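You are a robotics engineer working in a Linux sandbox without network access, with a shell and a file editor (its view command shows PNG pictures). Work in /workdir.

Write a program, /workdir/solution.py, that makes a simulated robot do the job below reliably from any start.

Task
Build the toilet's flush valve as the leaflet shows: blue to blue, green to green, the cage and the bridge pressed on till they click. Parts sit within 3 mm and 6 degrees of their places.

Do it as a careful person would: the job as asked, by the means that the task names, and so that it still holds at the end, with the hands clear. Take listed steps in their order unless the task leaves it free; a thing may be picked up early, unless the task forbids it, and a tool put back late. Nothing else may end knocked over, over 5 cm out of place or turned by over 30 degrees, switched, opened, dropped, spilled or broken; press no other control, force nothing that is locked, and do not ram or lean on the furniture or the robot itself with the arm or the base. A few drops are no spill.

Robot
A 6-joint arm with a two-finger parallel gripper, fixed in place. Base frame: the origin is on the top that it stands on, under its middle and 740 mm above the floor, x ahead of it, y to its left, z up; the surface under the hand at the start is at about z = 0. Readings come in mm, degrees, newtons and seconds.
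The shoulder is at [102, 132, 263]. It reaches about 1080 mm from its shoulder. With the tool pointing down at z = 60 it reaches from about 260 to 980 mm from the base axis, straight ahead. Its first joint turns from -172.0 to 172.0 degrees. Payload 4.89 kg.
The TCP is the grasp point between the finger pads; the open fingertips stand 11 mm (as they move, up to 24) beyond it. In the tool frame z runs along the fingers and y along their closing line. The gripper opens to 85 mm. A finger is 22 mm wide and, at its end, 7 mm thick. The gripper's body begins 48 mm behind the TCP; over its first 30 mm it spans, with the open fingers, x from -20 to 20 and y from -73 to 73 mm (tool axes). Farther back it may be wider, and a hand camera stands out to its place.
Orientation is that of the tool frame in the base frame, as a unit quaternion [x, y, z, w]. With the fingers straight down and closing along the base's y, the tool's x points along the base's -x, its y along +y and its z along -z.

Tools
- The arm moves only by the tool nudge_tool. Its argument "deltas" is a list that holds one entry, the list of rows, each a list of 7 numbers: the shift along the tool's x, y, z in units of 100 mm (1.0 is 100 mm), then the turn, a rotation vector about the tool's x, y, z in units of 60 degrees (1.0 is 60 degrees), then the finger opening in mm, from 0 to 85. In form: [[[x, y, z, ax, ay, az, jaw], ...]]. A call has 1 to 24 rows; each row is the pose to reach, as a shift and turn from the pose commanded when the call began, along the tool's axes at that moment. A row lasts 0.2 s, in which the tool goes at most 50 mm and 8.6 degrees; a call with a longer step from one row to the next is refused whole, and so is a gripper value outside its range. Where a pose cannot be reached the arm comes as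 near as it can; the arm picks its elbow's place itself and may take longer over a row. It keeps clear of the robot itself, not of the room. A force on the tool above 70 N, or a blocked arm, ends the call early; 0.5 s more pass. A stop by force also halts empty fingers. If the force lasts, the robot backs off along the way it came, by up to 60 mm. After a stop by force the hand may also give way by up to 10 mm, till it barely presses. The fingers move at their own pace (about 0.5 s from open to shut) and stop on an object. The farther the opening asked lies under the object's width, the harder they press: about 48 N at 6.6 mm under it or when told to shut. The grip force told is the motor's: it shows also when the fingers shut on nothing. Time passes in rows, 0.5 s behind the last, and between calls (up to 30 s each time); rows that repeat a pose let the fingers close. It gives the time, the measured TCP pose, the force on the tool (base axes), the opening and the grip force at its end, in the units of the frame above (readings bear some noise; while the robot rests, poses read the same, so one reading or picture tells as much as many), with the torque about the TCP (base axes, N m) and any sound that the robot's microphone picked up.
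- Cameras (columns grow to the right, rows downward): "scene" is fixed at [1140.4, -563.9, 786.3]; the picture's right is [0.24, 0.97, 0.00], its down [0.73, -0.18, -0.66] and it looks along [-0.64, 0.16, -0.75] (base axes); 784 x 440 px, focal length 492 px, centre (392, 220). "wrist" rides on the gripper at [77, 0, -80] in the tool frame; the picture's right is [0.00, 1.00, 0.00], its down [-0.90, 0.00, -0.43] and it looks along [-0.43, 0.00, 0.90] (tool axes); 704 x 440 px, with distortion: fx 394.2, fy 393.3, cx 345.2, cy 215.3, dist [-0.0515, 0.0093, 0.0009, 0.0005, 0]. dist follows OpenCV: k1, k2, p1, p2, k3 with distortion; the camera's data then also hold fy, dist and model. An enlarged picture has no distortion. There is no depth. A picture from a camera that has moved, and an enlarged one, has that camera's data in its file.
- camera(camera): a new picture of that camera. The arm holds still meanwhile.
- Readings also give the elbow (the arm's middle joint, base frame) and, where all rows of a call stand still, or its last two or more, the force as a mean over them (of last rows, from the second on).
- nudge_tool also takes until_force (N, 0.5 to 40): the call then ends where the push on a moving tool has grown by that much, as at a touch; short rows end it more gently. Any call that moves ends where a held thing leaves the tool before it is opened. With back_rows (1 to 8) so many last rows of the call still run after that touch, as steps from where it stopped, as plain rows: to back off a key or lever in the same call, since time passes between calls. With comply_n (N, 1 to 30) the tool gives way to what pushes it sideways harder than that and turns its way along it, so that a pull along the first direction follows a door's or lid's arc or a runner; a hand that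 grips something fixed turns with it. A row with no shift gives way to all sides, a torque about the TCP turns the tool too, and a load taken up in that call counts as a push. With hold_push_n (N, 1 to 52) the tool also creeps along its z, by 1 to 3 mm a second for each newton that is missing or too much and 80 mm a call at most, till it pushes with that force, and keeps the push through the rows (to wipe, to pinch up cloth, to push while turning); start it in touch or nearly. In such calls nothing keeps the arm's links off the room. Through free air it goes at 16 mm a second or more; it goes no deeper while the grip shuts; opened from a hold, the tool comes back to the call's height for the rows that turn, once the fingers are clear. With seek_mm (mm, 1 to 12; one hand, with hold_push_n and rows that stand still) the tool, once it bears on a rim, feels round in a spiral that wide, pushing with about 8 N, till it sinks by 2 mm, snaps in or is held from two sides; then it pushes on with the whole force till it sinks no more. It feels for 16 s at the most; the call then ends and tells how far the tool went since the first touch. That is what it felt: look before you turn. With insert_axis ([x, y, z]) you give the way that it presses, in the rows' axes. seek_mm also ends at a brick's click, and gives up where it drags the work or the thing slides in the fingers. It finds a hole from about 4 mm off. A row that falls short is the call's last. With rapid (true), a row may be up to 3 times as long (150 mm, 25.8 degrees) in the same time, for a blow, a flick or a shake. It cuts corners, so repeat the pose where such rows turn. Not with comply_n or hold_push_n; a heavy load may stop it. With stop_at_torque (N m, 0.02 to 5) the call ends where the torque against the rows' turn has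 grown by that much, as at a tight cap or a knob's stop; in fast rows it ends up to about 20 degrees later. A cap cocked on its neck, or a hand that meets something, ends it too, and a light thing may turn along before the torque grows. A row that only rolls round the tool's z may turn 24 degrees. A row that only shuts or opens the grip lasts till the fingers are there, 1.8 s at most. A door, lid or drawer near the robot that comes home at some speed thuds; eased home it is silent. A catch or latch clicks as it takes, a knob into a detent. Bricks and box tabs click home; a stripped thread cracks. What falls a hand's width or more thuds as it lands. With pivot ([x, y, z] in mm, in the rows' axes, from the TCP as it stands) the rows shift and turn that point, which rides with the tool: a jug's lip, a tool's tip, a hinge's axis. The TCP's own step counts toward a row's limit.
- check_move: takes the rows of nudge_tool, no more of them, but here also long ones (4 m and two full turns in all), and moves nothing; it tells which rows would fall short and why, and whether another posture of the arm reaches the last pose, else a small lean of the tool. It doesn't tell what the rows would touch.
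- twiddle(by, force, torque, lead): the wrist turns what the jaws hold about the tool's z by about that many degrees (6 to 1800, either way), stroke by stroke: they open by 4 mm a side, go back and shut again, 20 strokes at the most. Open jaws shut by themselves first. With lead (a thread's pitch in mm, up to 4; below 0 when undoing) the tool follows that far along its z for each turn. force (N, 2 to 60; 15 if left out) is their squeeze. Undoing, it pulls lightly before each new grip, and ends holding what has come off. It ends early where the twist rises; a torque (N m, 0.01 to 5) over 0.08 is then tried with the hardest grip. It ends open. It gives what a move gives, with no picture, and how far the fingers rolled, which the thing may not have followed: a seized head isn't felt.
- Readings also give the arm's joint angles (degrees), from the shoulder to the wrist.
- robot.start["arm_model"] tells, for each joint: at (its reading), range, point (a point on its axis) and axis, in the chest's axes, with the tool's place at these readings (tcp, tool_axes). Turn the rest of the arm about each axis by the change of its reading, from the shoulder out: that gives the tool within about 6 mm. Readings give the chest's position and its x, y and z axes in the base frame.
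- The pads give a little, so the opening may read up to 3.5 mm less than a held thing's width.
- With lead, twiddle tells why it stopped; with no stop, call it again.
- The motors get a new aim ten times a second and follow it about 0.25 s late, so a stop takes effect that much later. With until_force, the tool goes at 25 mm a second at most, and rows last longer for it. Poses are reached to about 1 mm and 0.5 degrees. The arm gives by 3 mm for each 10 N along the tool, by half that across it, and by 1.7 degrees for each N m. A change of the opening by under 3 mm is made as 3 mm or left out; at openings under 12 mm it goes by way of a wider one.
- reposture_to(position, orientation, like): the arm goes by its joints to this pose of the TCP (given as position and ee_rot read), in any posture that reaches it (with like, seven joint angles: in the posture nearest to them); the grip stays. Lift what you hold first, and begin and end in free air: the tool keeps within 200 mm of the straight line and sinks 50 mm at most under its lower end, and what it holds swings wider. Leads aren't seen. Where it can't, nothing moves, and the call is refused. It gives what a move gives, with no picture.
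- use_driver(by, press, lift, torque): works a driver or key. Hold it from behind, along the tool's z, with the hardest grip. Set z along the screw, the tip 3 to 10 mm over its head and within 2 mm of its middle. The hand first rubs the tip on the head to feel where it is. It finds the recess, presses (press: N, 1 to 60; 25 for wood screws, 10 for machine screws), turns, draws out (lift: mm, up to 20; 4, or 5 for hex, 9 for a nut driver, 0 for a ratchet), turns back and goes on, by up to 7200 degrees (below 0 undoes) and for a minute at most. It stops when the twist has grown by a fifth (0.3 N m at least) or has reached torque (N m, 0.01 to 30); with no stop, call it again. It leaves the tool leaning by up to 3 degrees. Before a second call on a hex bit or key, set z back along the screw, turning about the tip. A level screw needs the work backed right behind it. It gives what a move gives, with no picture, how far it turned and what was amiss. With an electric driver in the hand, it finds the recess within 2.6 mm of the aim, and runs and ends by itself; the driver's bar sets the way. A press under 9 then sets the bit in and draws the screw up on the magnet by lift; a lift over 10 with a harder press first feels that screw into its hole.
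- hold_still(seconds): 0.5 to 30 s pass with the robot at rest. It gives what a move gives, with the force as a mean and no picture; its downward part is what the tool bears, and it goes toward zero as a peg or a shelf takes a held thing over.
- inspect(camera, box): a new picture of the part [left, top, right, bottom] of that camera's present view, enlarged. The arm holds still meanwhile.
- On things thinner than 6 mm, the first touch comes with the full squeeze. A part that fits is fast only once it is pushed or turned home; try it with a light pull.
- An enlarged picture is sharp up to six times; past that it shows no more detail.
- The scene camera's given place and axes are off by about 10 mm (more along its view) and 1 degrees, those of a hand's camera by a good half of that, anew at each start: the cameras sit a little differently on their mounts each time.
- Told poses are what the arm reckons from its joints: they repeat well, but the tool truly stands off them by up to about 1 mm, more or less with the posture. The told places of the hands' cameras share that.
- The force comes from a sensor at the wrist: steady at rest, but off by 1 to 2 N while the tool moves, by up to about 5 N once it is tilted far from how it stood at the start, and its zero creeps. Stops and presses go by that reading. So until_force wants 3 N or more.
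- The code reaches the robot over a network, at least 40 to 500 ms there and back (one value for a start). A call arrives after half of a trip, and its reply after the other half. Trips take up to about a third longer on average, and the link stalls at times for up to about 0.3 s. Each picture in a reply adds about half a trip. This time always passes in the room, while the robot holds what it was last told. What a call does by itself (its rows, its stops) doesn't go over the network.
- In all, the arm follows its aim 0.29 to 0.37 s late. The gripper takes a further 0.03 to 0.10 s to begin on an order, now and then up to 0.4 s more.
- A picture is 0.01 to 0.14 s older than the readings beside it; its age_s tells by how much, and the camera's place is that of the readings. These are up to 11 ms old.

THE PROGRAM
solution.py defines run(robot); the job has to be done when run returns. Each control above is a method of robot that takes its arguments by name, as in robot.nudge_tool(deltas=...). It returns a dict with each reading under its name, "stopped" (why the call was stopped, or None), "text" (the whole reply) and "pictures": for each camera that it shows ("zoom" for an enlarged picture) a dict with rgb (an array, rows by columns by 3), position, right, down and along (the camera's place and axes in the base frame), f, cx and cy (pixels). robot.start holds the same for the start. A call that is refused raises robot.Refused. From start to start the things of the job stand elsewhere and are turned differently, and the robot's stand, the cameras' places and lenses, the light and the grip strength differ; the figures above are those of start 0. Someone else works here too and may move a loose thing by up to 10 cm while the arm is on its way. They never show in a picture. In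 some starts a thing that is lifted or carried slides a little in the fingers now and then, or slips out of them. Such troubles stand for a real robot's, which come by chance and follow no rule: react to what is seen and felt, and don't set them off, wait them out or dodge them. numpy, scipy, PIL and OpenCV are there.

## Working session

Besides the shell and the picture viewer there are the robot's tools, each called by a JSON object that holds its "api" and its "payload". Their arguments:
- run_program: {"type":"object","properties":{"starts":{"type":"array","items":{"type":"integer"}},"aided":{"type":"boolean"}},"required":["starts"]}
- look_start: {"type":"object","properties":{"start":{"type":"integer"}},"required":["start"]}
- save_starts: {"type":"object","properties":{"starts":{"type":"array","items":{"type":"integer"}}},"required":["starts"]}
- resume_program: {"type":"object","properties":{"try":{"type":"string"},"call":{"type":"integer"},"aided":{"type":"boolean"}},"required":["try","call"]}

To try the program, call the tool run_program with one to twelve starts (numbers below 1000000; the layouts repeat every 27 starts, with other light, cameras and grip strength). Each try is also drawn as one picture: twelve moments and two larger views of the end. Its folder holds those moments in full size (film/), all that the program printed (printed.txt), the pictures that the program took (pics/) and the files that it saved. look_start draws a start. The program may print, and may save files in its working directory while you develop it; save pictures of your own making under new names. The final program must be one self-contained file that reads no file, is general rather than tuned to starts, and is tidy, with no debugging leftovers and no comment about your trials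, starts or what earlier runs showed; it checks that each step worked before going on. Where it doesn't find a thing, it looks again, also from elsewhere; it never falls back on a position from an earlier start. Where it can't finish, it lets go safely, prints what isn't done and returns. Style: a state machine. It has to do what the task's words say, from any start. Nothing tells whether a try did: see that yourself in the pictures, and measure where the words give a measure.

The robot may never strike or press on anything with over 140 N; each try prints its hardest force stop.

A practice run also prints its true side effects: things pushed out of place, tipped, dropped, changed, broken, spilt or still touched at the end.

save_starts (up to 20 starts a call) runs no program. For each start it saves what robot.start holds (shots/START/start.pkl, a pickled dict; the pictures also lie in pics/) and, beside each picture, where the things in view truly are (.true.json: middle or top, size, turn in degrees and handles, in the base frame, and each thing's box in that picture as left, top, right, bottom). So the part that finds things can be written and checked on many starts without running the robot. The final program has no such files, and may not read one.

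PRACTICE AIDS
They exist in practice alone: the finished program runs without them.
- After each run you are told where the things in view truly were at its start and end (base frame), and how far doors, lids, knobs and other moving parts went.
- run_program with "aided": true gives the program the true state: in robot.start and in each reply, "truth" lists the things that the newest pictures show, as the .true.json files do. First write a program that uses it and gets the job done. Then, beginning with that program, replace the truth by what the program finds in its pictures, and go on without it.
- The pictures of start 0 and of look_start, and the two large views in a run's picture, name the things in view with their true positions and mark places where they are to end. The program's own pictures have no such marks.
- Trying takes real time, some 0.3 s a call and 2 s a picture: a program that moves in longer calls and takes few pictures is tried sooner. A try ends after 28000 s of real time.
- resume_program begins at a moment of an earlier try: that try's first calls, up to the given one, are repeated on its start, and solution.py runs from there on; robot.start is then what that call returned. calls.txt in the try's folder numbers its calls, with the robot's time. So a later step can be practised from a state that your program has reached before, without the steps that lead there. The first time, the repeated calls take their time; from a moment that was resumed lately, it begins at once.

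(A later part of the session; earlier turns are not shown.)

```bash
cd /workdir; cat dev/src/80_job.py
```

```text
# ---------------------------------------------------------------- the job

VISITS = dict(decide=50, search=30, align=24, scan=4)  # how often a state may come up for one part, if not 8 times
LIGHT, FIRM, PUSHES = 7, 12, (26, 38, 50)  # newtons: a touch, a part sliding home, and a click


class Job:
    """A state machine: each state is a method that returns the next state, or None at the end."""

    def __init__(self, robot):
        self.hand, self.bench, self.visits = Hand(robot), Bench(), Counter()
        self.grasping, self.move = Move(), Move()  # the last grasp, and the grasp or delivery under way
        self.hold, self.tilt, self.on_valve = None, 0, False
        self.failures, self.leads, self.unclicked = [], [], []

    def run(self):
        state = self.survey
        while state:
            self.visits[state.__name__] += 1
            if self.visits[state.__name__] > VISITS.get(state.__name__, 8):
                state = self.give_up
            try:
                state = state()
            except self.hand.robot.Refused:
                state = None if state == self.give_up else self.recover
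            if state and self.hold and not self.hand.gripping:
                state = self.slipped
        undone = [f"the {part.name} is not fitted" for part in self.bench.parts]
        undone += [f"the {part.name} did not click" for part in self.unclicked]
        print("Not done: " + "; ".join(undone) if undone else "The valve is built.")

    # ---- states

    def survey(self):
        """Finds the large things with the scene camera, moving the arm aside if it hides some."""
        self.bench = bench = Bench()
        bench.sketch(bench.add(self.hand.scene(), bench.scene_camera))
        if posture_for(self.hand.pose) is None or self.hand.joints[0] < -100:
            self.hand.unfold()
        wanted = [bench.base] if self.visits["survey"] > 2 else [bench.base, bench.leaflet, *bench.trays]
        if placed(*wanted) == wanted:
            return self.calibrate
        self.step_aside(self.visits["survey"])
        return self.survey

    def calibrate(self):
        views = []
        for _ in range(3):
            if not self.travel(viewpoint(self.bench, self.hand.joints, self.bench.base.middle, 300, unlike=views)):
                return self.recover
            views.append(self.picture())
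        return self.take_stock if self.bench.calibrate(views) else self.survey

    def take_stock(self):
        """Looks into the trays and finds the parts, the most striking ones first."""
        bench = self.bench
        for tray in placed(*bench.trays):
            if self.travel(viewpoint(bench, self.hand.joints, tray.middle, 340)):
                self.picture()
        bench.settle()
        for part in sorted(bench.parts, key=lambda part: (GREY in part.shape.colours, -part.height)):
            bench.find(part, bench.views[-3:])
        return self.decide

    def decide(self):
        """Picks the next step from what is known."""
        if not self.bench.settled:
            return self.survey
        if not self.bench.parts:
            return self.finish
        if self.bench.base.pose is None:
            return self.search
        if self.hold or self.on_valve:
            return self.bring if self.hold else self.check
        if self.part.pose is None:
            return self.search
        self.move = self.planner().taking()
        return self.approach if self.move.cost < NEVER else self.shove

    def search(self):
        """Looks with the wrist camera at the next place where the valve or the part may be."""
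        sought = self.sought
        if not self.leads:
            return self.scan
        if self.travel(viewpoint(self.bench, self.hand.joints, self.leads.pop(0), 370, unlike=self.bench.views[-1:])):
            self.look(sought)
        if sought.pose is not None:
            self.leads = []
        return self.decide

    def scan(self):
        """Gathers places to search: what the scene camera shows of the kind, and the surroundings of the trays."""
        bench, sought = self.bench, self.sought
        self.step_aside(self.visits["scan"])
        view = bench.add(self.hand.scene(), bench.scene_camera)
        spots = [carry(pose, sought.shape.middle) for _, pose in bench.candidates(sought, view)[:3]]
        spots += [thing.middle for thing in placed(bench.base, *bench.trays)]
        spots += view.patches(view.unexplained(bench.scenery), sought.shape)
        for spot in spots:
            if all(norm(spot - lead) > 110 for lead in self.leads):
                self.leads.append(spot)
        return self.search

    def shove(self):
        """Where the fingers have no room, looks again, and if need be pushes the part a little way into the open."""
        hand, part = self.hand, self.part
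        if not self.travel(viewpoint(self.bench, hand.joints, part.middle, 280, unlike=self.bench.views[-1:])):
            part.pose = None
            return self.recover
        self.look(part)
        if self.sought.pose is None or self.planner().taking().cost < NEVER:
            return self.decide
        self.move, hand.opening = self.planner().shoving(), 0
        if self.move.cost == NEVER or self.come_down(self.move.tool, LOOSE_HEIGHT) > 3:
            return self.recover
        hand.follow(between(self.move.tool, self.move.goal, 3), until_force=LIGHT / 2)
        part.set_down(frame((hand.pose - self.move.tool)[:3, 3] * (1, 1, 0)) @ part.pose, len(self.bench.views))
        self.rise_to(LOOSE_HEIGHT)
        return self.shove

    def approach(self):
        """Looks at the part from just above it, and amends the plan to what it sees."""
        part, expected = self.part, self.part.middle
        self.hand.opening = self.move.opening
        if not self.travel(self.lookout(part, 0.55, LOOSE_HEIGHT)):
            return self.recover
        self.look(part)
        if part.pose is None or self.bench.base.pose is None or norm(part.middle - expected) > 15:
            self.leads = [expected] * (part.pose is None)
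            return self.decide
        planner = self.planner()
        same = planner.taking([[self.move.hold]])
        self.move = same if same.cost < self.move.cost + 12 else planner.taking()
        return self.grasp if self.move.cost < NEVER else self.decide

    def grasp(self):
        hand, part, move = self.hand, self.part, self.move
        hand.opening = move.opening
        if self.come_down(move.tool, LOOSE_HEIGHT) < 2.5:
            hand.grip(move.hold.width - part.squeeze)
            if hand.gripping and abs(hand.width - move.hold.width) < 4:
                self.grasping, self.hold, self.tilt = move, move.hold, angle(part.pose[:3, 2], Z)
                part.set_down(None, len(self.bench.views))
                hand.clicked = False
                return self.decide if self.rise_to(LOOSE_HEIGHT, 9) else self.recover
            hand.grip(move.opening)
        return self.recover

    def bring(self):
        """Carries the part to its seat, or to a bare place where it can be taken better."""
        self.move = self.planner().delivery(self.hold, self.tilt)
        if self.move.cost == NEVER:
            self.failures += [self.grasping.tool] * 2
            self.move = self.grasping
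            return self.put_back
        lookout = self.lookout(self.bench.base, 0.35 * self.move.fitting, self.headway)
        return self.align if self.travel(lookout) else self.recover

    def align(self):
        """Looks at the held part and the valve together, until the part stands right over its place."""
        planned = self.move
        self.look(self.bench.base if planned.fitting else None)
        if self.bench.base.pose is None:
            self.leads = [planned.goal[:3, 3]]
            return self.decide
        self.move = self.planner().amended(planned, self.hold, self.tilt)
        if self.move.cost == NEVER or norm(self.move.goal[:3, 3] - planned.goal[:3, 3]) > 15:
            return self.decide
        way = inverse(self.hand.pose) @ self.gate
        if norm(way[:3, 3]) < 30 and norm(turn_of(way)) < 5 or not self.move.fitting:
            return self.insert
        return self.align if self.come_down(self.gate, self.headway) < 25 else self.recover

    def insert(self):
        hand, gate = self.hand, self.gate
        if not self.move.fitting:
            return self.release if self.come_down(raised(self.move.tool, -1), self.headway) < 6 else self.recover
        hand.follow(between(hand.pose, gate, 5) + [gate] + between(gate, raised(self.move.tool, -1.5), 3.5), until_force=FIRM)
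        return self.release if self.way_left < 3 else self.stuck

    def stuck(self):
        """The part has met something: it backs off for another look, and every other time feels for the way first."""
        hand = self.hand
        if self.visits["stuck"] % 2 == 0:
            hand.seek()
            hand.follow(between(hand.pose, raised(hand.pose, -self.way_left - 1.5), 3.5), until_force=FIRM)
            if self.way_left < 3:
                return self.release
            self.failures.append(self.move.tool)
        hand.rise(self.gate[2, 3] + 8 - hand.pose[2, 3], 8)
        return self.decide if self.visits["stuck"] % 4 == 0 else self.align

    def release(self):
        """Lets the part go, unless a look shows that the valve is no longer under it."""
        if self.move.fitting:
            share, mark = self.picture().agreement(self.bench.base, self.bench.scenery)
            if share > 0.15 and mark < GOOD - 0.1 and self.visits["release"] < 4:
                self.rise_to(self.headway)
                return self.decide
        self.on_valve = self.move.fitting
        self.let_go(self.move.goal, self.move.opening)
        return self.press if self.on_valve and self.part.clicks and not self.hand.clicked else self.decide

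    def put_back(self):
        """Sets the part down where it was taken from."""
        self.come_down(self.grasping.tool, LOOSE_HEIGHT)
        self.let_go(self.hand.pose @ inverse(self.hold.pose), self.grasping.opening)
        return self.decide

    def check(self):
        """Looks whether the part sits on its seat."""
        bench, part = self.bench, self.part
        part.pose = bench.base.pose @ frame(part.seat)
        unlike = bench.views[-1:] * (self.visits["check"] > 1)
        if not self.travel(viewpoint(bench, self.hand.joints, part.middle, 220, -12, unlike, part)):
            return self.recover
        self.leads = [part.middle]
        view = self.look(bench.base)
        off = None if bench.base.pose is None else bench.on_valve(part, view)
        if off is None:
            self.on_valve = bench.base.pose is None or self.visits["check"] % 2 == 1
            return self.decide
        straight = norm(off[:2, 3]) < 3 and angle(off[:3, 2], Z) < 6
        pressed = self.visits["press"] >= 3
        if straight and abs(off[2, 3]) < 2.5 and (self.hand.clicked or pressed or not part.clicks):
            return self.tick_off
        self.on_valve = straight and not pressed and self.planner().pressing().cost < NEVER
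        return self.press if self.on_valve else self.decide

    def press(self):
        """Pushes the part down from above: gently, or harder and harder until it clicks."""
        hand, part = self.hand, self.part
        self.move = self.planner().pressing()
        if self.move.cost == NEVER:
            return self.decide
        hand.opening = part.press
        if self.come_down(raised(self.move.tool, -6), self.headway) < 12 and hand.touched and part.clicks:
            for force in PUSHES:
                if not hand.clicked:
                    hand.push(force)
        hand.rise(35)
        return self.decide

    def tick_off(self):
        if self.part.clicks and not self.hand.clicked:
            self.unclicked.append(self.part)
        self.bench.join(self.part)
        self.on_valve, self.failures, self.leads = False, [], []
        self.visits.clear()
        return self.decide

    def slipped(self):
        """The part has left the fingers: it is on the valve or somewhere below the hand."""
        place, base = carry(self.hand.pose @ inverse(self.hold.pose), self.part.shape.middle), self.bench.base
        self.on_valve = base.pose is not None and norm((place - base.middle)[:2]) < 90
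        self.leads = [place * (1, 1, 0)]
        self.let_go(None, min(85, self.hold.width + LET_GO))
        return self.decide

    def recover(self):
        """After a move that failed, the hand goes up, and the pose that it aimed at is shunned if that happens again."""
        if self.move.tool is not None:
            self.failures.append(self.move.tool)
        if not self.rise_to(SAFE_HEIGHT) or self.visits["recover"] % 4 == 0:
            self.hand.unfold()
        return self.decide

    def give_up(self):
        if self.hold:
            self.put_back()
        return self.finish()

    def finish(self):
        self.rise_to(SAFE_HEIGHT + 60)

    # ---- what the states share

    @property
    def part(self):
        return self.bench.parts[0]

    @property
    def sought(self):
        return self.bench.base if self.bench.base.pose is None else self.part

    @property
    def headway(self):
        """The height from which the hand comes down on the valve."""
        top = self.bench.base.shape.skin[:, 2].max()
        return 20 + (max(top, self.part.seat[2] + self.part.height + 10) if self.on_valve else top)

    @property
    def gate(self):
        """The tool's pose with the part just above where it meets the valve."""
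        return raised(self.move.goal, self.part.entry - self.part.seat[2] + 6) @ self.hold.pose

    @property
    def way_left(self):
        return self.hand.pose[2, 3] - self.move.tool[2, 3]

    def planner(self):
        return Planner(self.bench, self.part, self.hand.joints, self.failures[1:])

    def things_in_hand(self, tool):
        things = [Thing(hand_shape(round(self.hold.width if self.hold else self.hand.opening)), tool)]
        return things + ([Thing(self.part.shape, tool @ inverse(self.hold.pose))] if self.hold else [])

    def points(self):
        """Points of the hand and its load, in the tool's frame."""
        return np.vstack([carry(thing.pose, thing.shape.skin[::3]) for thing in self.things_in_hand(np.eye(4))])

    def picture(self):
        view = self.bench.add(self.hand.picture(), self.bench.wrist_camera)
        view.hand = self.things_in_hand(self.hand.pose)
        return view

    def look(self, focus):
        """Takes a picture and brings up to date what is known of the hold and of the bench."""
        view = self.picture()
        if self.hold:
            self.hold = self.bench.between_fingers(self.hold, view)
            view.hand = self.things_in_hand(self.hand.pose)
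        self.bench.review(view, focus, self.part if self.hold or self.on_valve else None)
        return view

    def above(self, tool, height):
        """The pose over this one at which hand and load are that high."""
        return arm_at(ascent(tool, height - carry(tool, self.points())[:, 2].min())[-1])[0]

    def lookout(self, thing, enough, height):
        """A pose over the planned one, drawn back along the fingers if the camera needs that to see enough of the thing."""
        terrain, options = Surroundings(self.bench), []
        for back in (0, 50, 100, 150):
            pose = self.move.tool @ frame(-back * Z)
            if back == 0 or posture_for(pose) is not None:
                pose = self.above(pose, height)
                if back == 0 or terrain.room(carry(pose, self.points())) > 16:
                    share = self.bench.foresee(thing, pose, self.things_in_hand(pose))
                    options.append((min(share, enough) - back / 2000, pose))
        return max(options, key=first)[1]

    def travel(self, goal):
        """Goes over all that is in the way, and high if something tall isn't found; tells whether it came there."""
        if goal is None:
            return False
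        bench = self.bench
        heights = (310,) if bench.leaflet.pose is None or bench.base.pose is None else (0, SAFE_HEIGHT, 230, 310)
        return self.hand.follow(route(Surroundings(bench), self.hand.pose, goal, self.points(), heights))

    def come_down(self, tool, height):
        """Goes over the pose and feels its way down to it; how far from it the tool stays."""
        way = inverse(self.hand.pose) @ tool
        beside = norm((self.hand.pose - tool)[:2, 3]) > 20 or norm(turn_of(way)) > 12
        if not beside or self.travel(self.above(tool, height)):
            way = ascent(tool, self.hand.pose[2, 3] - tool[2, 3], 5)
            self.hand.follow([arm_at(joints)[0] for joints in way[-1:] + way[::-1]], until_force=LIGHT)
        return norm((self.hand.pose - tool)[:3, 3])

    def rise_to(self, height, stride=15):
        return self.hand.rise(height - carry(self.hand.pose, self.points())[:, 2].min(), stride)

    def let_go(self, pose, opening):
        self.hold = None
        self.part.set_down(pose, len(self.bench.views))
        self.hand.grip(opening)
        self.rise_to(self.headway if self.on_valve else LOOSE_HEIGHT)

    def step_aside(self, count):
        """Swings the arm out of the scene camera's way, to one side or the other."""
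        x, y, _ = self.bench.views[0].told[:3, 3]
        toward, terrain = np.degrees(np.arctan2(y, x)), Surroundings(self.bench)
        wanted = sorted((toward - 75, toward + 55), key=abs)[(count - 1) % 2]
        pan = min(terrain.pans, key=lambda pan: abs(pan - wanted) + 10 * max(0, 30 - terrain.shoulder_room(pan)))
        self.travel(arm_at(drawn_in(pan, self.hand.joints[5]))[0])


def run(robot):
    Job(robot).run()
```

```bash
cd /workdir; cat dev/src/40_bench.py
```

```text
# ---------------------------------------------------------------- what is known of the bench

LEVEL = (8, 8, 0, 0, 0, 8)
FINE = (1.5, 1, 0.7, 0.5, 0.4, 0.3)
GOOD = 0.42


class Fixture(Thing):
    """A thing that stands on the table and is not to be moved."""

    def __init__(self, name, shape):
        super().__init__(shape, doubt=LEVEL)
        self.name, self.rests = name, [np.eye(4)]


class Base(Fixture):
    """The valve's base, with all that is fitted to it."""

    def __init__(self):
        super().__init__("base", base_shape())

    def floor(self, point):
        return PLATE[2] * (np.abs(carry(inverse(self.pose), point)[:2]) < PLATE[:2]).all()


class Tray(Fixture):
    def __init__(self):
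        super().__init__("tray", tray_shape())

    def floor(self, point):
        return TRAY_FLOOR * (np.abs(carry(inverse(self.pose), point)[:2]) < TRAY).all()


class Grip(NamedTuple):
    """Two opposite faces of a part, from a low to a high z and half a breadth to each side."""

    width: float
    low: float
    high: float
    half: float = 0
    turn: float = 0  # of the closing line from the part's y
    offset: float = 0  # of the fingers' middle along the closing line


class Part(Thing):
    """A piece of the valve."""

    seat = None  # its foot on the base when it is fitted
    entry = 0  # the height of its foot at which it meets the valve
    grips = ()  # where it can be taken
    squeeze = 6  # how far under its width the fingers close
    plays = (8, 14, 22, 32, 42)  # how far over its width they may be open before
    sway = (4, 1)  # how far it may slide along the pads, and tip across them
    headroom = 1.5  # how near the fingertips may come to what it lies on
    lean = 60  # how far the hand may lean while it fits the part
    drop = 0  # how far the part may be left to slide home
    press = 0  # the opening of the fingers when they press it down
    clicks = False  # whether it has to be pressed till it clicks
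    tilts = (0 * Y, 90 * Y, 180 * Y)  # the ways in which it can lie
    wobble = 5  # how far askew of those it may be
    perch = 0  # how far above the floor a rim or a holder may bear it
    stands = True  # whether it can be put down upright
    reversible = False  # whether it is the same upside down

    def __init__(self, name, shape, **traits):
        super().__init__(shape)
        vars(self).update(traits, name=name)
        self.rests = rests_of(shape, self.tilts) + [frame(0.7 * self.perch * Z)] * (self.perch > 5)
        self.set_down(None, 0)

    @property
    def height(self):
        return 2 * self.shape.middle[2]

    def set_down(self, pose, since):
        self.pose, self.since, self.resting = pose, since, True
        self.doubt = (6, 6, 6, self.wobble, self.wobble, self.wobble * bool(self.shape.boxes))


def valve_parts():
    """The parts in the leaflet's order. The seal is taken by its wall, so that it stays round."""
    a_float = dict(entry=ROD_TOP, grips=[Grip(37, 0, 28)], press=14, tilts=(0 * Y, 90 * Y), wobble=2, reversible=True)
    a_button = dict(entry=140, squeeze=5, lean=80, drop=8, wobble=1.5, perch=4, stands=False)
    return [
        Part("seal", seal_shape(), seat=(0, 0, 30), entry=36, grips=[Grip(13.2, 0, 9, offset=s * 17.1) for s in (-1, 1)],
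             squeeze=5, plays=(8, 14), sway=(1, 6), headroom=0.2, lean=10, drop=4, press=32, tilts=(0 * Y, 90 * Y),
             wobble=8, reversible=True),
        Part("overflow tube", tube_shape(), seat=(0, 0, 26), entry=39, grips=[Grip(24, 30, 76)], press=16,
             tilts=(0 * Y, 100.5 * Y, 48 * Y, 180 * Y), perch=1),
        Part("cage", cage_shape(), seat=(0, 0, 18), entry=102, grips=[Grip(57, 44, 86)], squeeze=7, press=34, clicks=True),
        Part("blue float", float_shape(BLUE), seat=(-ROD, 0, 40), **a_float),
        Part("green float", float_shape(GREEN), seat=(ROD, 0, 66), **a_float),
        Part("bridge", bridge_shape(), seat=(0, 0, 104), entry=ROD_TOP, squeeze=7, clicks=True,
             grips=[Grip(38, 2, 36, turn=turn) for turn in (0, 180)] + [Grip(79.4, 12, 36, 17, turn) for turn in (90, 270)],
             tilts=(0 * X, 90 * X, -90 * X, 180 * X, 25 * X, -25 * X, 10 * Y, -10 * Y), wobble=8, perch=14),
        Part("blue button", button_shape(BLUE, 13.35, 5.4), seat=(-20, 0, 116), grips=[Grip(26.7, 15, 35)], **a_button),
        Part("green button", button_shape(GREEN, 9.3, 3.85), seat=(20, 0, 116), grips=[Grip(18.6, 15, 35)], **a_button),
    ]


class Bench:
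    """All pictures so far, and the poses of the things that they show. A thing that isn't found has no pose."""

    def __init__(self):
        self.views, self.wrist_camera, self.scene_camera = [], Camera(), Camera()
        self.base, self.leaflet = Base(), Fixture("leaflet", leaflet_shape())
        self.trays = [Tray(), Tray()]
        self.parts = valve_parts()  # those that are yet to be fitted
        self.stand, self.settled = Thing(stand_shape(), np.eye(4)), False

    @property
    def scenery(self):
        return placed(self.stand, self.base, self.leaflet, *self.trays, *self.parts)

    def add(self, picture, camera):
        self.views.append(View(picture, camera, len(self.views)))
        return self.views[-1]

    def witnesses(self, thing, most=4):
        """The newest wrist views that show the thing as it now stands."""
        return [view for view in self.views if view.camera is self.wrist_camera and view.number >= thing.since
                and view.shows(view.pixels(thing.middle), -thing.shape.radius)][-most:]

    def rating(self, thing, views):
        shares, marks = np.reshape([view.agreement(thing, self.scenery) for view in views], (-1, 2)).T
        return shares @ marks / (shares.sum() + 0.15)

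    def candidates(self, thing, view, poses=None):
        """(rating, pose) of likely places of the thing in this view, the best first."""
        kept, thing.pose = thing.pose, None
        found = []
        for thing.pose in poses or view.guesses(thing.shape, thing.rests, self.scenery):
            adjust([thing], [view], self.scenery, np.geomspace(thing.shape.radius / 40 + 1, 0.5, 16))
            found.append((self.rating(thing, [view]), thing.pose))
        thing.pose = kept
        return sorted(found, key=first, reverse=True)

    def choose(self, thing, found, witnesses):
        """Gives the thing that one of the candidate poses which its witnesses bear out best, if they do at all."""
        best = (GOOD, None)
        for _, thing.pose in sorted(found, key=first, reverse=True)[:6]:
            views = witnesses or self.witnesses(thing)
            adjust([thing], views, self.scenery, (2, 2) + FINE)
            best = max(best, (self.rating(thing, views), thing.pose), key=first)
        thing.pose = best[1]

    def find(self, thing, views, poses=None):
        """Searches the views for the thing."""
        found = [pair for view in views for pair in self.candidates(thing, view, poses)]
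        self.choose(thing, found, views if len(views) == 1 else None)

    def track(self, thing, view, share):
        """Refits the thing with a new view that shows this share of it; older views count while they agree."""
        older, least = [other for other in self.witnesses(thing) if other is not view], GOOD * share / (share + 0.15)
        found = self.candidates(thing, view, [thing.pose])
        if thing in self.parts or found[0][0] < least:
            found += self.candidates(thing, view)
        rating, pose = max(found, key=first)
        if rating < least:
            thing.pose = thing.pose if thing in self.trays else None
            return
        if thing is not self.base:
            self.choose(thing, found, older + [view])
        if (thing is self.base or thing.pose is None or self.rating(thing, [view]) < rating - 0.06
                or self.rating(thing, older) < GOOD):
            thing.pose, thing.since = pose, view.number

    def review(self, view, focus, ignored):
        """Checks what a new view shows, refits the thing in focus, and looks out for what is missing."""
        for thing in placed(self.base, *self.trays, *self.parts):
            share, mark = view.agreement(thing, self.scenery)
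            doubtful = share > 0.6 and mark < GOOD and view.is_near(thing) and thing is not ignored
            if doubtful or thing is focus and share > 0.2:
                self.track(thing, view, share)
        for thing in (self.base, *self.parts):
            if thing.pose is None and thing is not ignored:
                thing.set_down(None, view.number)
                self.find(thing, [view])

    def foresee(self, thing, tool, hand):
        """The share of the thing that the wrist camera would see with the tool and the hand's things at this pose."""
        view = copy.copy([view for view in self.views if view.camera is self.wrist_camera][-1])
        view.told, view.hand = tool @ CAMERA, hand
        return view.outline(thing, self.scenery)[2]

    def between_fingers(self, hold, view):
        """The hold as the view shows it: the part may have slid along the pads and swung between them."""
        (hand, held), view.hand = view.hand, view.hand[:1]
        tool, expected, (slide, tip) = hand.pose, held.pose, hold.part.sway
        across, closing = np.abs(hold.pose[:3, :2].T)
        held.doubt = np.r_[np.maximum(slide * (1 - closing), 0.5), np.maximum(1 + 6 * closing, tip * across)]
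        held.doubt[5] *= bool(held.shape.boxes)
        pads, best, valve = carry(tool, (tip_of(hold.width) - 10) * Z), (GOOD - 0.1, expected), placed(self.base)
        for down, swing in itertools.product(range(0, 3 * slide, 5), (0, -9, 9, -18, 18)):
            held.pose = frame(-down * Z) @ turned_about(pads, swing * tool[:3, 1]) @ expected
            adjust([held], [view], valve, (3, 2.5, 2, 2) + FINE + FINE[-2:])
            change = inverse(expected) @ held.pose
            rating = view.agreement(held, valve)[1] - 0.004 * norm(change[:3, 3]) - 0.002 * norm(turn_of(change))
            best = max(best, (rating, held.pose), key=first)
        return Hold(hold.part, inverse(best[1]) @ tool, hold.width)

    def on_valve(self, part, view):
        """Fits the part on its way down the valve; its pose against its seat, or None if it isn't there."""
        seat = self.base.pose @ frame(part.seat)
        part.resting, part.doubt = False, (0.3, 0.3, 5, 3, 3, 1 * bool(part.shape.boxes))
        poses = [raised(seat, height) for height in spread(0, part.entry - part.seat[2], 5)]
        rating, part.pose = self.candidates(part, view, poses)[0]
        part.set_down(part.pose if rating > GOOD - 0.1 else None, part.since)
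        part.resting = part.pose is None
        return None if part.pose is None else inverse(seat) @ part.pose

    def join(self, part):
        """Makes a fitted part a piece of the base."""
        self.parts.remove(part)
        self.base.shape = self.base.shape.joined(part.shape, part.seat)

    def bare(self, points):
        """Whether a picture shows nothing but the table at all these points."""
        for view in self.views:
            pixels = view.pixels(points)
            if view.shows(pixels).all() and (sample(view.colours, pixels[None], cv2.INTER_NEAREST) == TABLE).all():
                return True
        return False

    def sketch(self, view):
        """Finds the large things roughly."""
        for thing in (self.base, *self.trays):
            if thing.pose is None:
                self.find(thing, [view])
        if self.leaflet.pose is None and self.base.pose is not None:
            self.find(self.leaflet, [view], self.leaflet_poses(view))

    def leaflet_poses(self, view):
        """Poses in which the leaflet faces the base and has its printed seal on a red blob."""
        _, _, stats, middles = cv2.connectedComponentsWithStats((view.colours == RED).astype(np.uint8))
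        poses = []
        for pixel, error in itertools.product(middles[1:][stats[1:, 4] > 20], (-24, -12, 0, 12, 24)):
            spot = view.on_level(pixel, PRINTED_SEAL[2] + error) - error * Z
            x, y, _ = spot - self.base.middle
            if 180 < np.hypot(x, y) < 500:
                facing = np.degrees(np.arctan2(-x, y))
                poses += [frame(spot, (facing + off) * Z) @ frame(-PRINTED_SEAL) for off in range(-18, 19, 6)]
        return poses

    def calibrate(self, views):
        """Works out from views of the base how the wrist camera sits, and with it where the large things stand."""
        base, rough = self.base, self.base.pose
        base.doubt = (8, 8, 8, 0.5, 0.5, 8)
        found = [(view, *pair) for view in views for pair in self.candidates(base, view)[:1] if pair[0] > GOOD]
        base.doubt = LEVEL
        if len(found) < 3:
            return False
        terms = np.vstack([np.c_[-view.told[:3, :3], X, Y] for view, _, _ in found])
        solved = np.linalg.lstsq(terms, np.concatenate([pose[:3, 3] for _, _, pose in found]), rcond=0.02)[0]
        self.wrist_camera.pose = frame(solved[:3])
        base.pose = frame((*solved[3:], 0), turn_of(found[-1][2]) * Z)
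        adjust([base], views, [], (4, 3, 3, 2, 2) + FINE + FINE[-2:], [self.wrist_camera])
        if min(self.rating(base, [view]) for view in views) < GOOD:
            base.pose, self.wrist_camera.pose = rough, np.eye(4)
            return False
        shift = frame(base.pose[:3, 3] - rough[:3, 3])
        for thing in placed(self.leaflet, *self.trays):
            thing.pose = shift @ thing.pose
        scene = self.views[0]
        self.scene_camera.pose = inverse(scene.told) @ shift @ scene.told
        return True

    def settle(self):
        """Fits the large things and both cameras to all views together, and tells the trays apart by their holders."""
        things = placed(self.base, self.leaflet, *self.trays)
        for thing in things[1:]:
            adjust([thing], self.witnesses(thing), things, np.geomspace(8, 1, 12))
        adjust(things, self.views[:1], things, np.geomspace(6, 1, 8), [self.scene_camera], fixed=things)
        adjust(things, self.views, things, FINE, [self.wrist_camera, self.scene_camera])
        for tray in placed(*self.trays):
            options = [(self.rating(Thing(holders(Shape()), pose), self.witnesses(tray)), holders, pose)
                       for holders in (with_body_holders, with_top_holders)
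                       for pose in (tray.pose, tray.pose @ frame(turn=180 * Z))]
            _, holders, tray.pose = max(options, key=first)
            tray.shape = holders(tray_shape())
        self.settled = True


def placed(*things):
    return [thing for thing in things if thing.pose is not None]
```

```bash
cd /workdir; diff keep/src016/40_bench.py dev/src/40_bench.py; diff keep/src016/30_vision.py dev/src/30_vision.py; diff keep/src016/20_models.py dev/src/20_models.py
```

```text
52a53
>     sway = (4, 1)  # how far it may slide along the pads, and tip across them
85,86c86,87
<              squeeze=5, plays=(8, 14), headroom=0.2, lean=10, drop=4, press=32, tilts=(0 * Y, 90 * Y), wobble=8,
<              reversible=True),
---
>              squeeze=5, plays=(8, 14), sway=(1, 6), headroom=0.2, lean=10, drop=4, press=32, tilts=(0 * Y, 90 * Y),
>              wobble=8, reversible=True),
185,186c186
<     @staticmethod
<     def between_fingers(hold, view):
---
>     def between_fingers(self, hold, view):
189,194c189,196
<         tool, expected, closing = hand.pose, held.pose, np.abs(hold.pose[:3, 1])
<         held.doubt = np.r_[4 - 3.5 * closing, 1 + 6 * closing] * (1, 1, 1, 1, 1, bool(held.shape.boxes))
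<         pads, best = carry(tool, (tip_of(hold.width) - 10) * Z), (GOOD - 0.1, expected)
<         for slide, swing in itertools.product((0, 5, 10), (0, -9, 9, -18, 18)):
<             held.pose = frame(-slide * Z) @ turned_about(pads, swing * tool[:3, 1]) @ expected
<             adjust([held], [view], [], (3, 2.5, 2, 2) + FINE + FINE[-2:])
---
>         tool, expected, (slide, tip) = hand.pose, held.pose, hold.part.sway
>         across, closing = np.abs(hold.pose[:3, :2].T)
>         held.doubt = np.r_[np.maximum(slide * (1 - closing), 0.5), np.maximum(1 + 6 * closing, tip * across)]
>         held.doubt[5] *= bool(held.shape.boxes)
>         pads, best, valve = carry(tool, (tip_of(hold.width) - 10) * Z), (GOOD - 0.1, expected), placed(self.base)
>         for down, swing in itertools.product(range(0, 3 * slide, 5), (0, -9, 9, -18, 18)):
>             held.pose = frame(-down * Z) @ turned_about(pads, swing * tool[:3, 1]) @ expected
>             adjust([held], [view], valve, (3, 2.5, 2, 2) + FINE + FINE[-2:])
196c198
<             rating = view.agreement(held, [])[1] - 0.004 * norm(change[:3, 3]) - 0.002 * norm(turn_of(change))
---
>             rating = view.agreement(held, valve)[1] - 0.004 * norm(change[:3, 3]) - 0.002 * norm(turn_of(change))
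224,225c224,225
<         """Resting poses in which the shape would account for unexplained colours, the likeliest first."""
<         colours, found = self.unexplained(scenery), []
---
>         """Resting poses in which the shape would account for unexplained colours: the likeliest, and one for each patch."""
>         colours, found, leaders = self.unexplained(scenery), [], []
226a227
>             here = []
232c233,234
<                 found += sorted(self.match(colours, shape, poses, 14), key=first, reverse=True)[:2]
---
>                 here += sorted(self.match(colours, shape, poses, 14), key=first, reverse=True)[:2]
>             found, leaders = found + here, leaders + [max(here, key=first)]
239,242c241,245
<         for score, pose in sorted(turned, key=first, reverse=True):
<             if score > least and not any(alike(shape, pose, other, shape.radius / 10, 8) for other in distinct):
<                 distinct.append(pose)
<         return distinct[:10]
---
>         for options, floor, most in ((turned, least, 10), (leaders, -0.1, 15)):
>             for score, pose in sorted(options, key=first, reverse=True):
>                 new = not any(alike(shape, pose, other, shape.radius / 10, 8) for other in distinct)
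>                 distinct += [pose] * (new and score > floor and len(distinct) < most)
>         return distinct
249,250c252,255
<         pixels = self.pixels(carry(thing.pose, thing.shape.skin[::1 + len(thing.shape.skin) // 600]))
<         rays = self.rays(pixels[self.shows(pixels)])
---
>         pixels = self.pixels(carry(thing.pose, thing.shape.skin[::1 + len(thing.shape.skin) // 500]))
>         pixels = np.vstack([pixels, pixels + 0.5 * (pixels - pixels.mean(0))])
>         pixels = pixels[self.shows(pixels)]
>         rays, seen = self.rays(pixels), self.colours[tuple(np.round(pixels).astype(int).T[::-1])]
252,254c257,258
<         others = [other for other in self.present(scenery) if other is not thing]
<         seen = self.colours[tuple(np.round(pixels[self.shows(pixels)]).astype(int).T[::-1])]
<         weight = (depth < self.cast(others, rays)[0] + 2) * (expected >= 0) * np.where(expected < GREY, 3, expected == GREY)
---
>         behind, known = self.cast([other for other in self.present(scenery) if other is not thing], rays)
>         weight = (depth < behind + 2) * (expected >= 0) * np.where(expected < GREY, 3, expected == GREY)
256c260,262
<         return share, self.misfit(thing, points, tangents, 0.3)[-1] * (0.5 + 0.5 * colour)
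---
>         beside = (expected < 0) & (known != seen) & (known != ANY)
>         spill = (beside & np.isin(seen, thing.shape.colours) & np.isin(seen, (RED, BLUE, GREEN))).sum() / (beside.sum() + 1)
>         return share, self.misfit(thing, points, tangents, 0.3)[-1] * (0.5 + 0.5 * colour) * min(1, 1.15 - spill)
```

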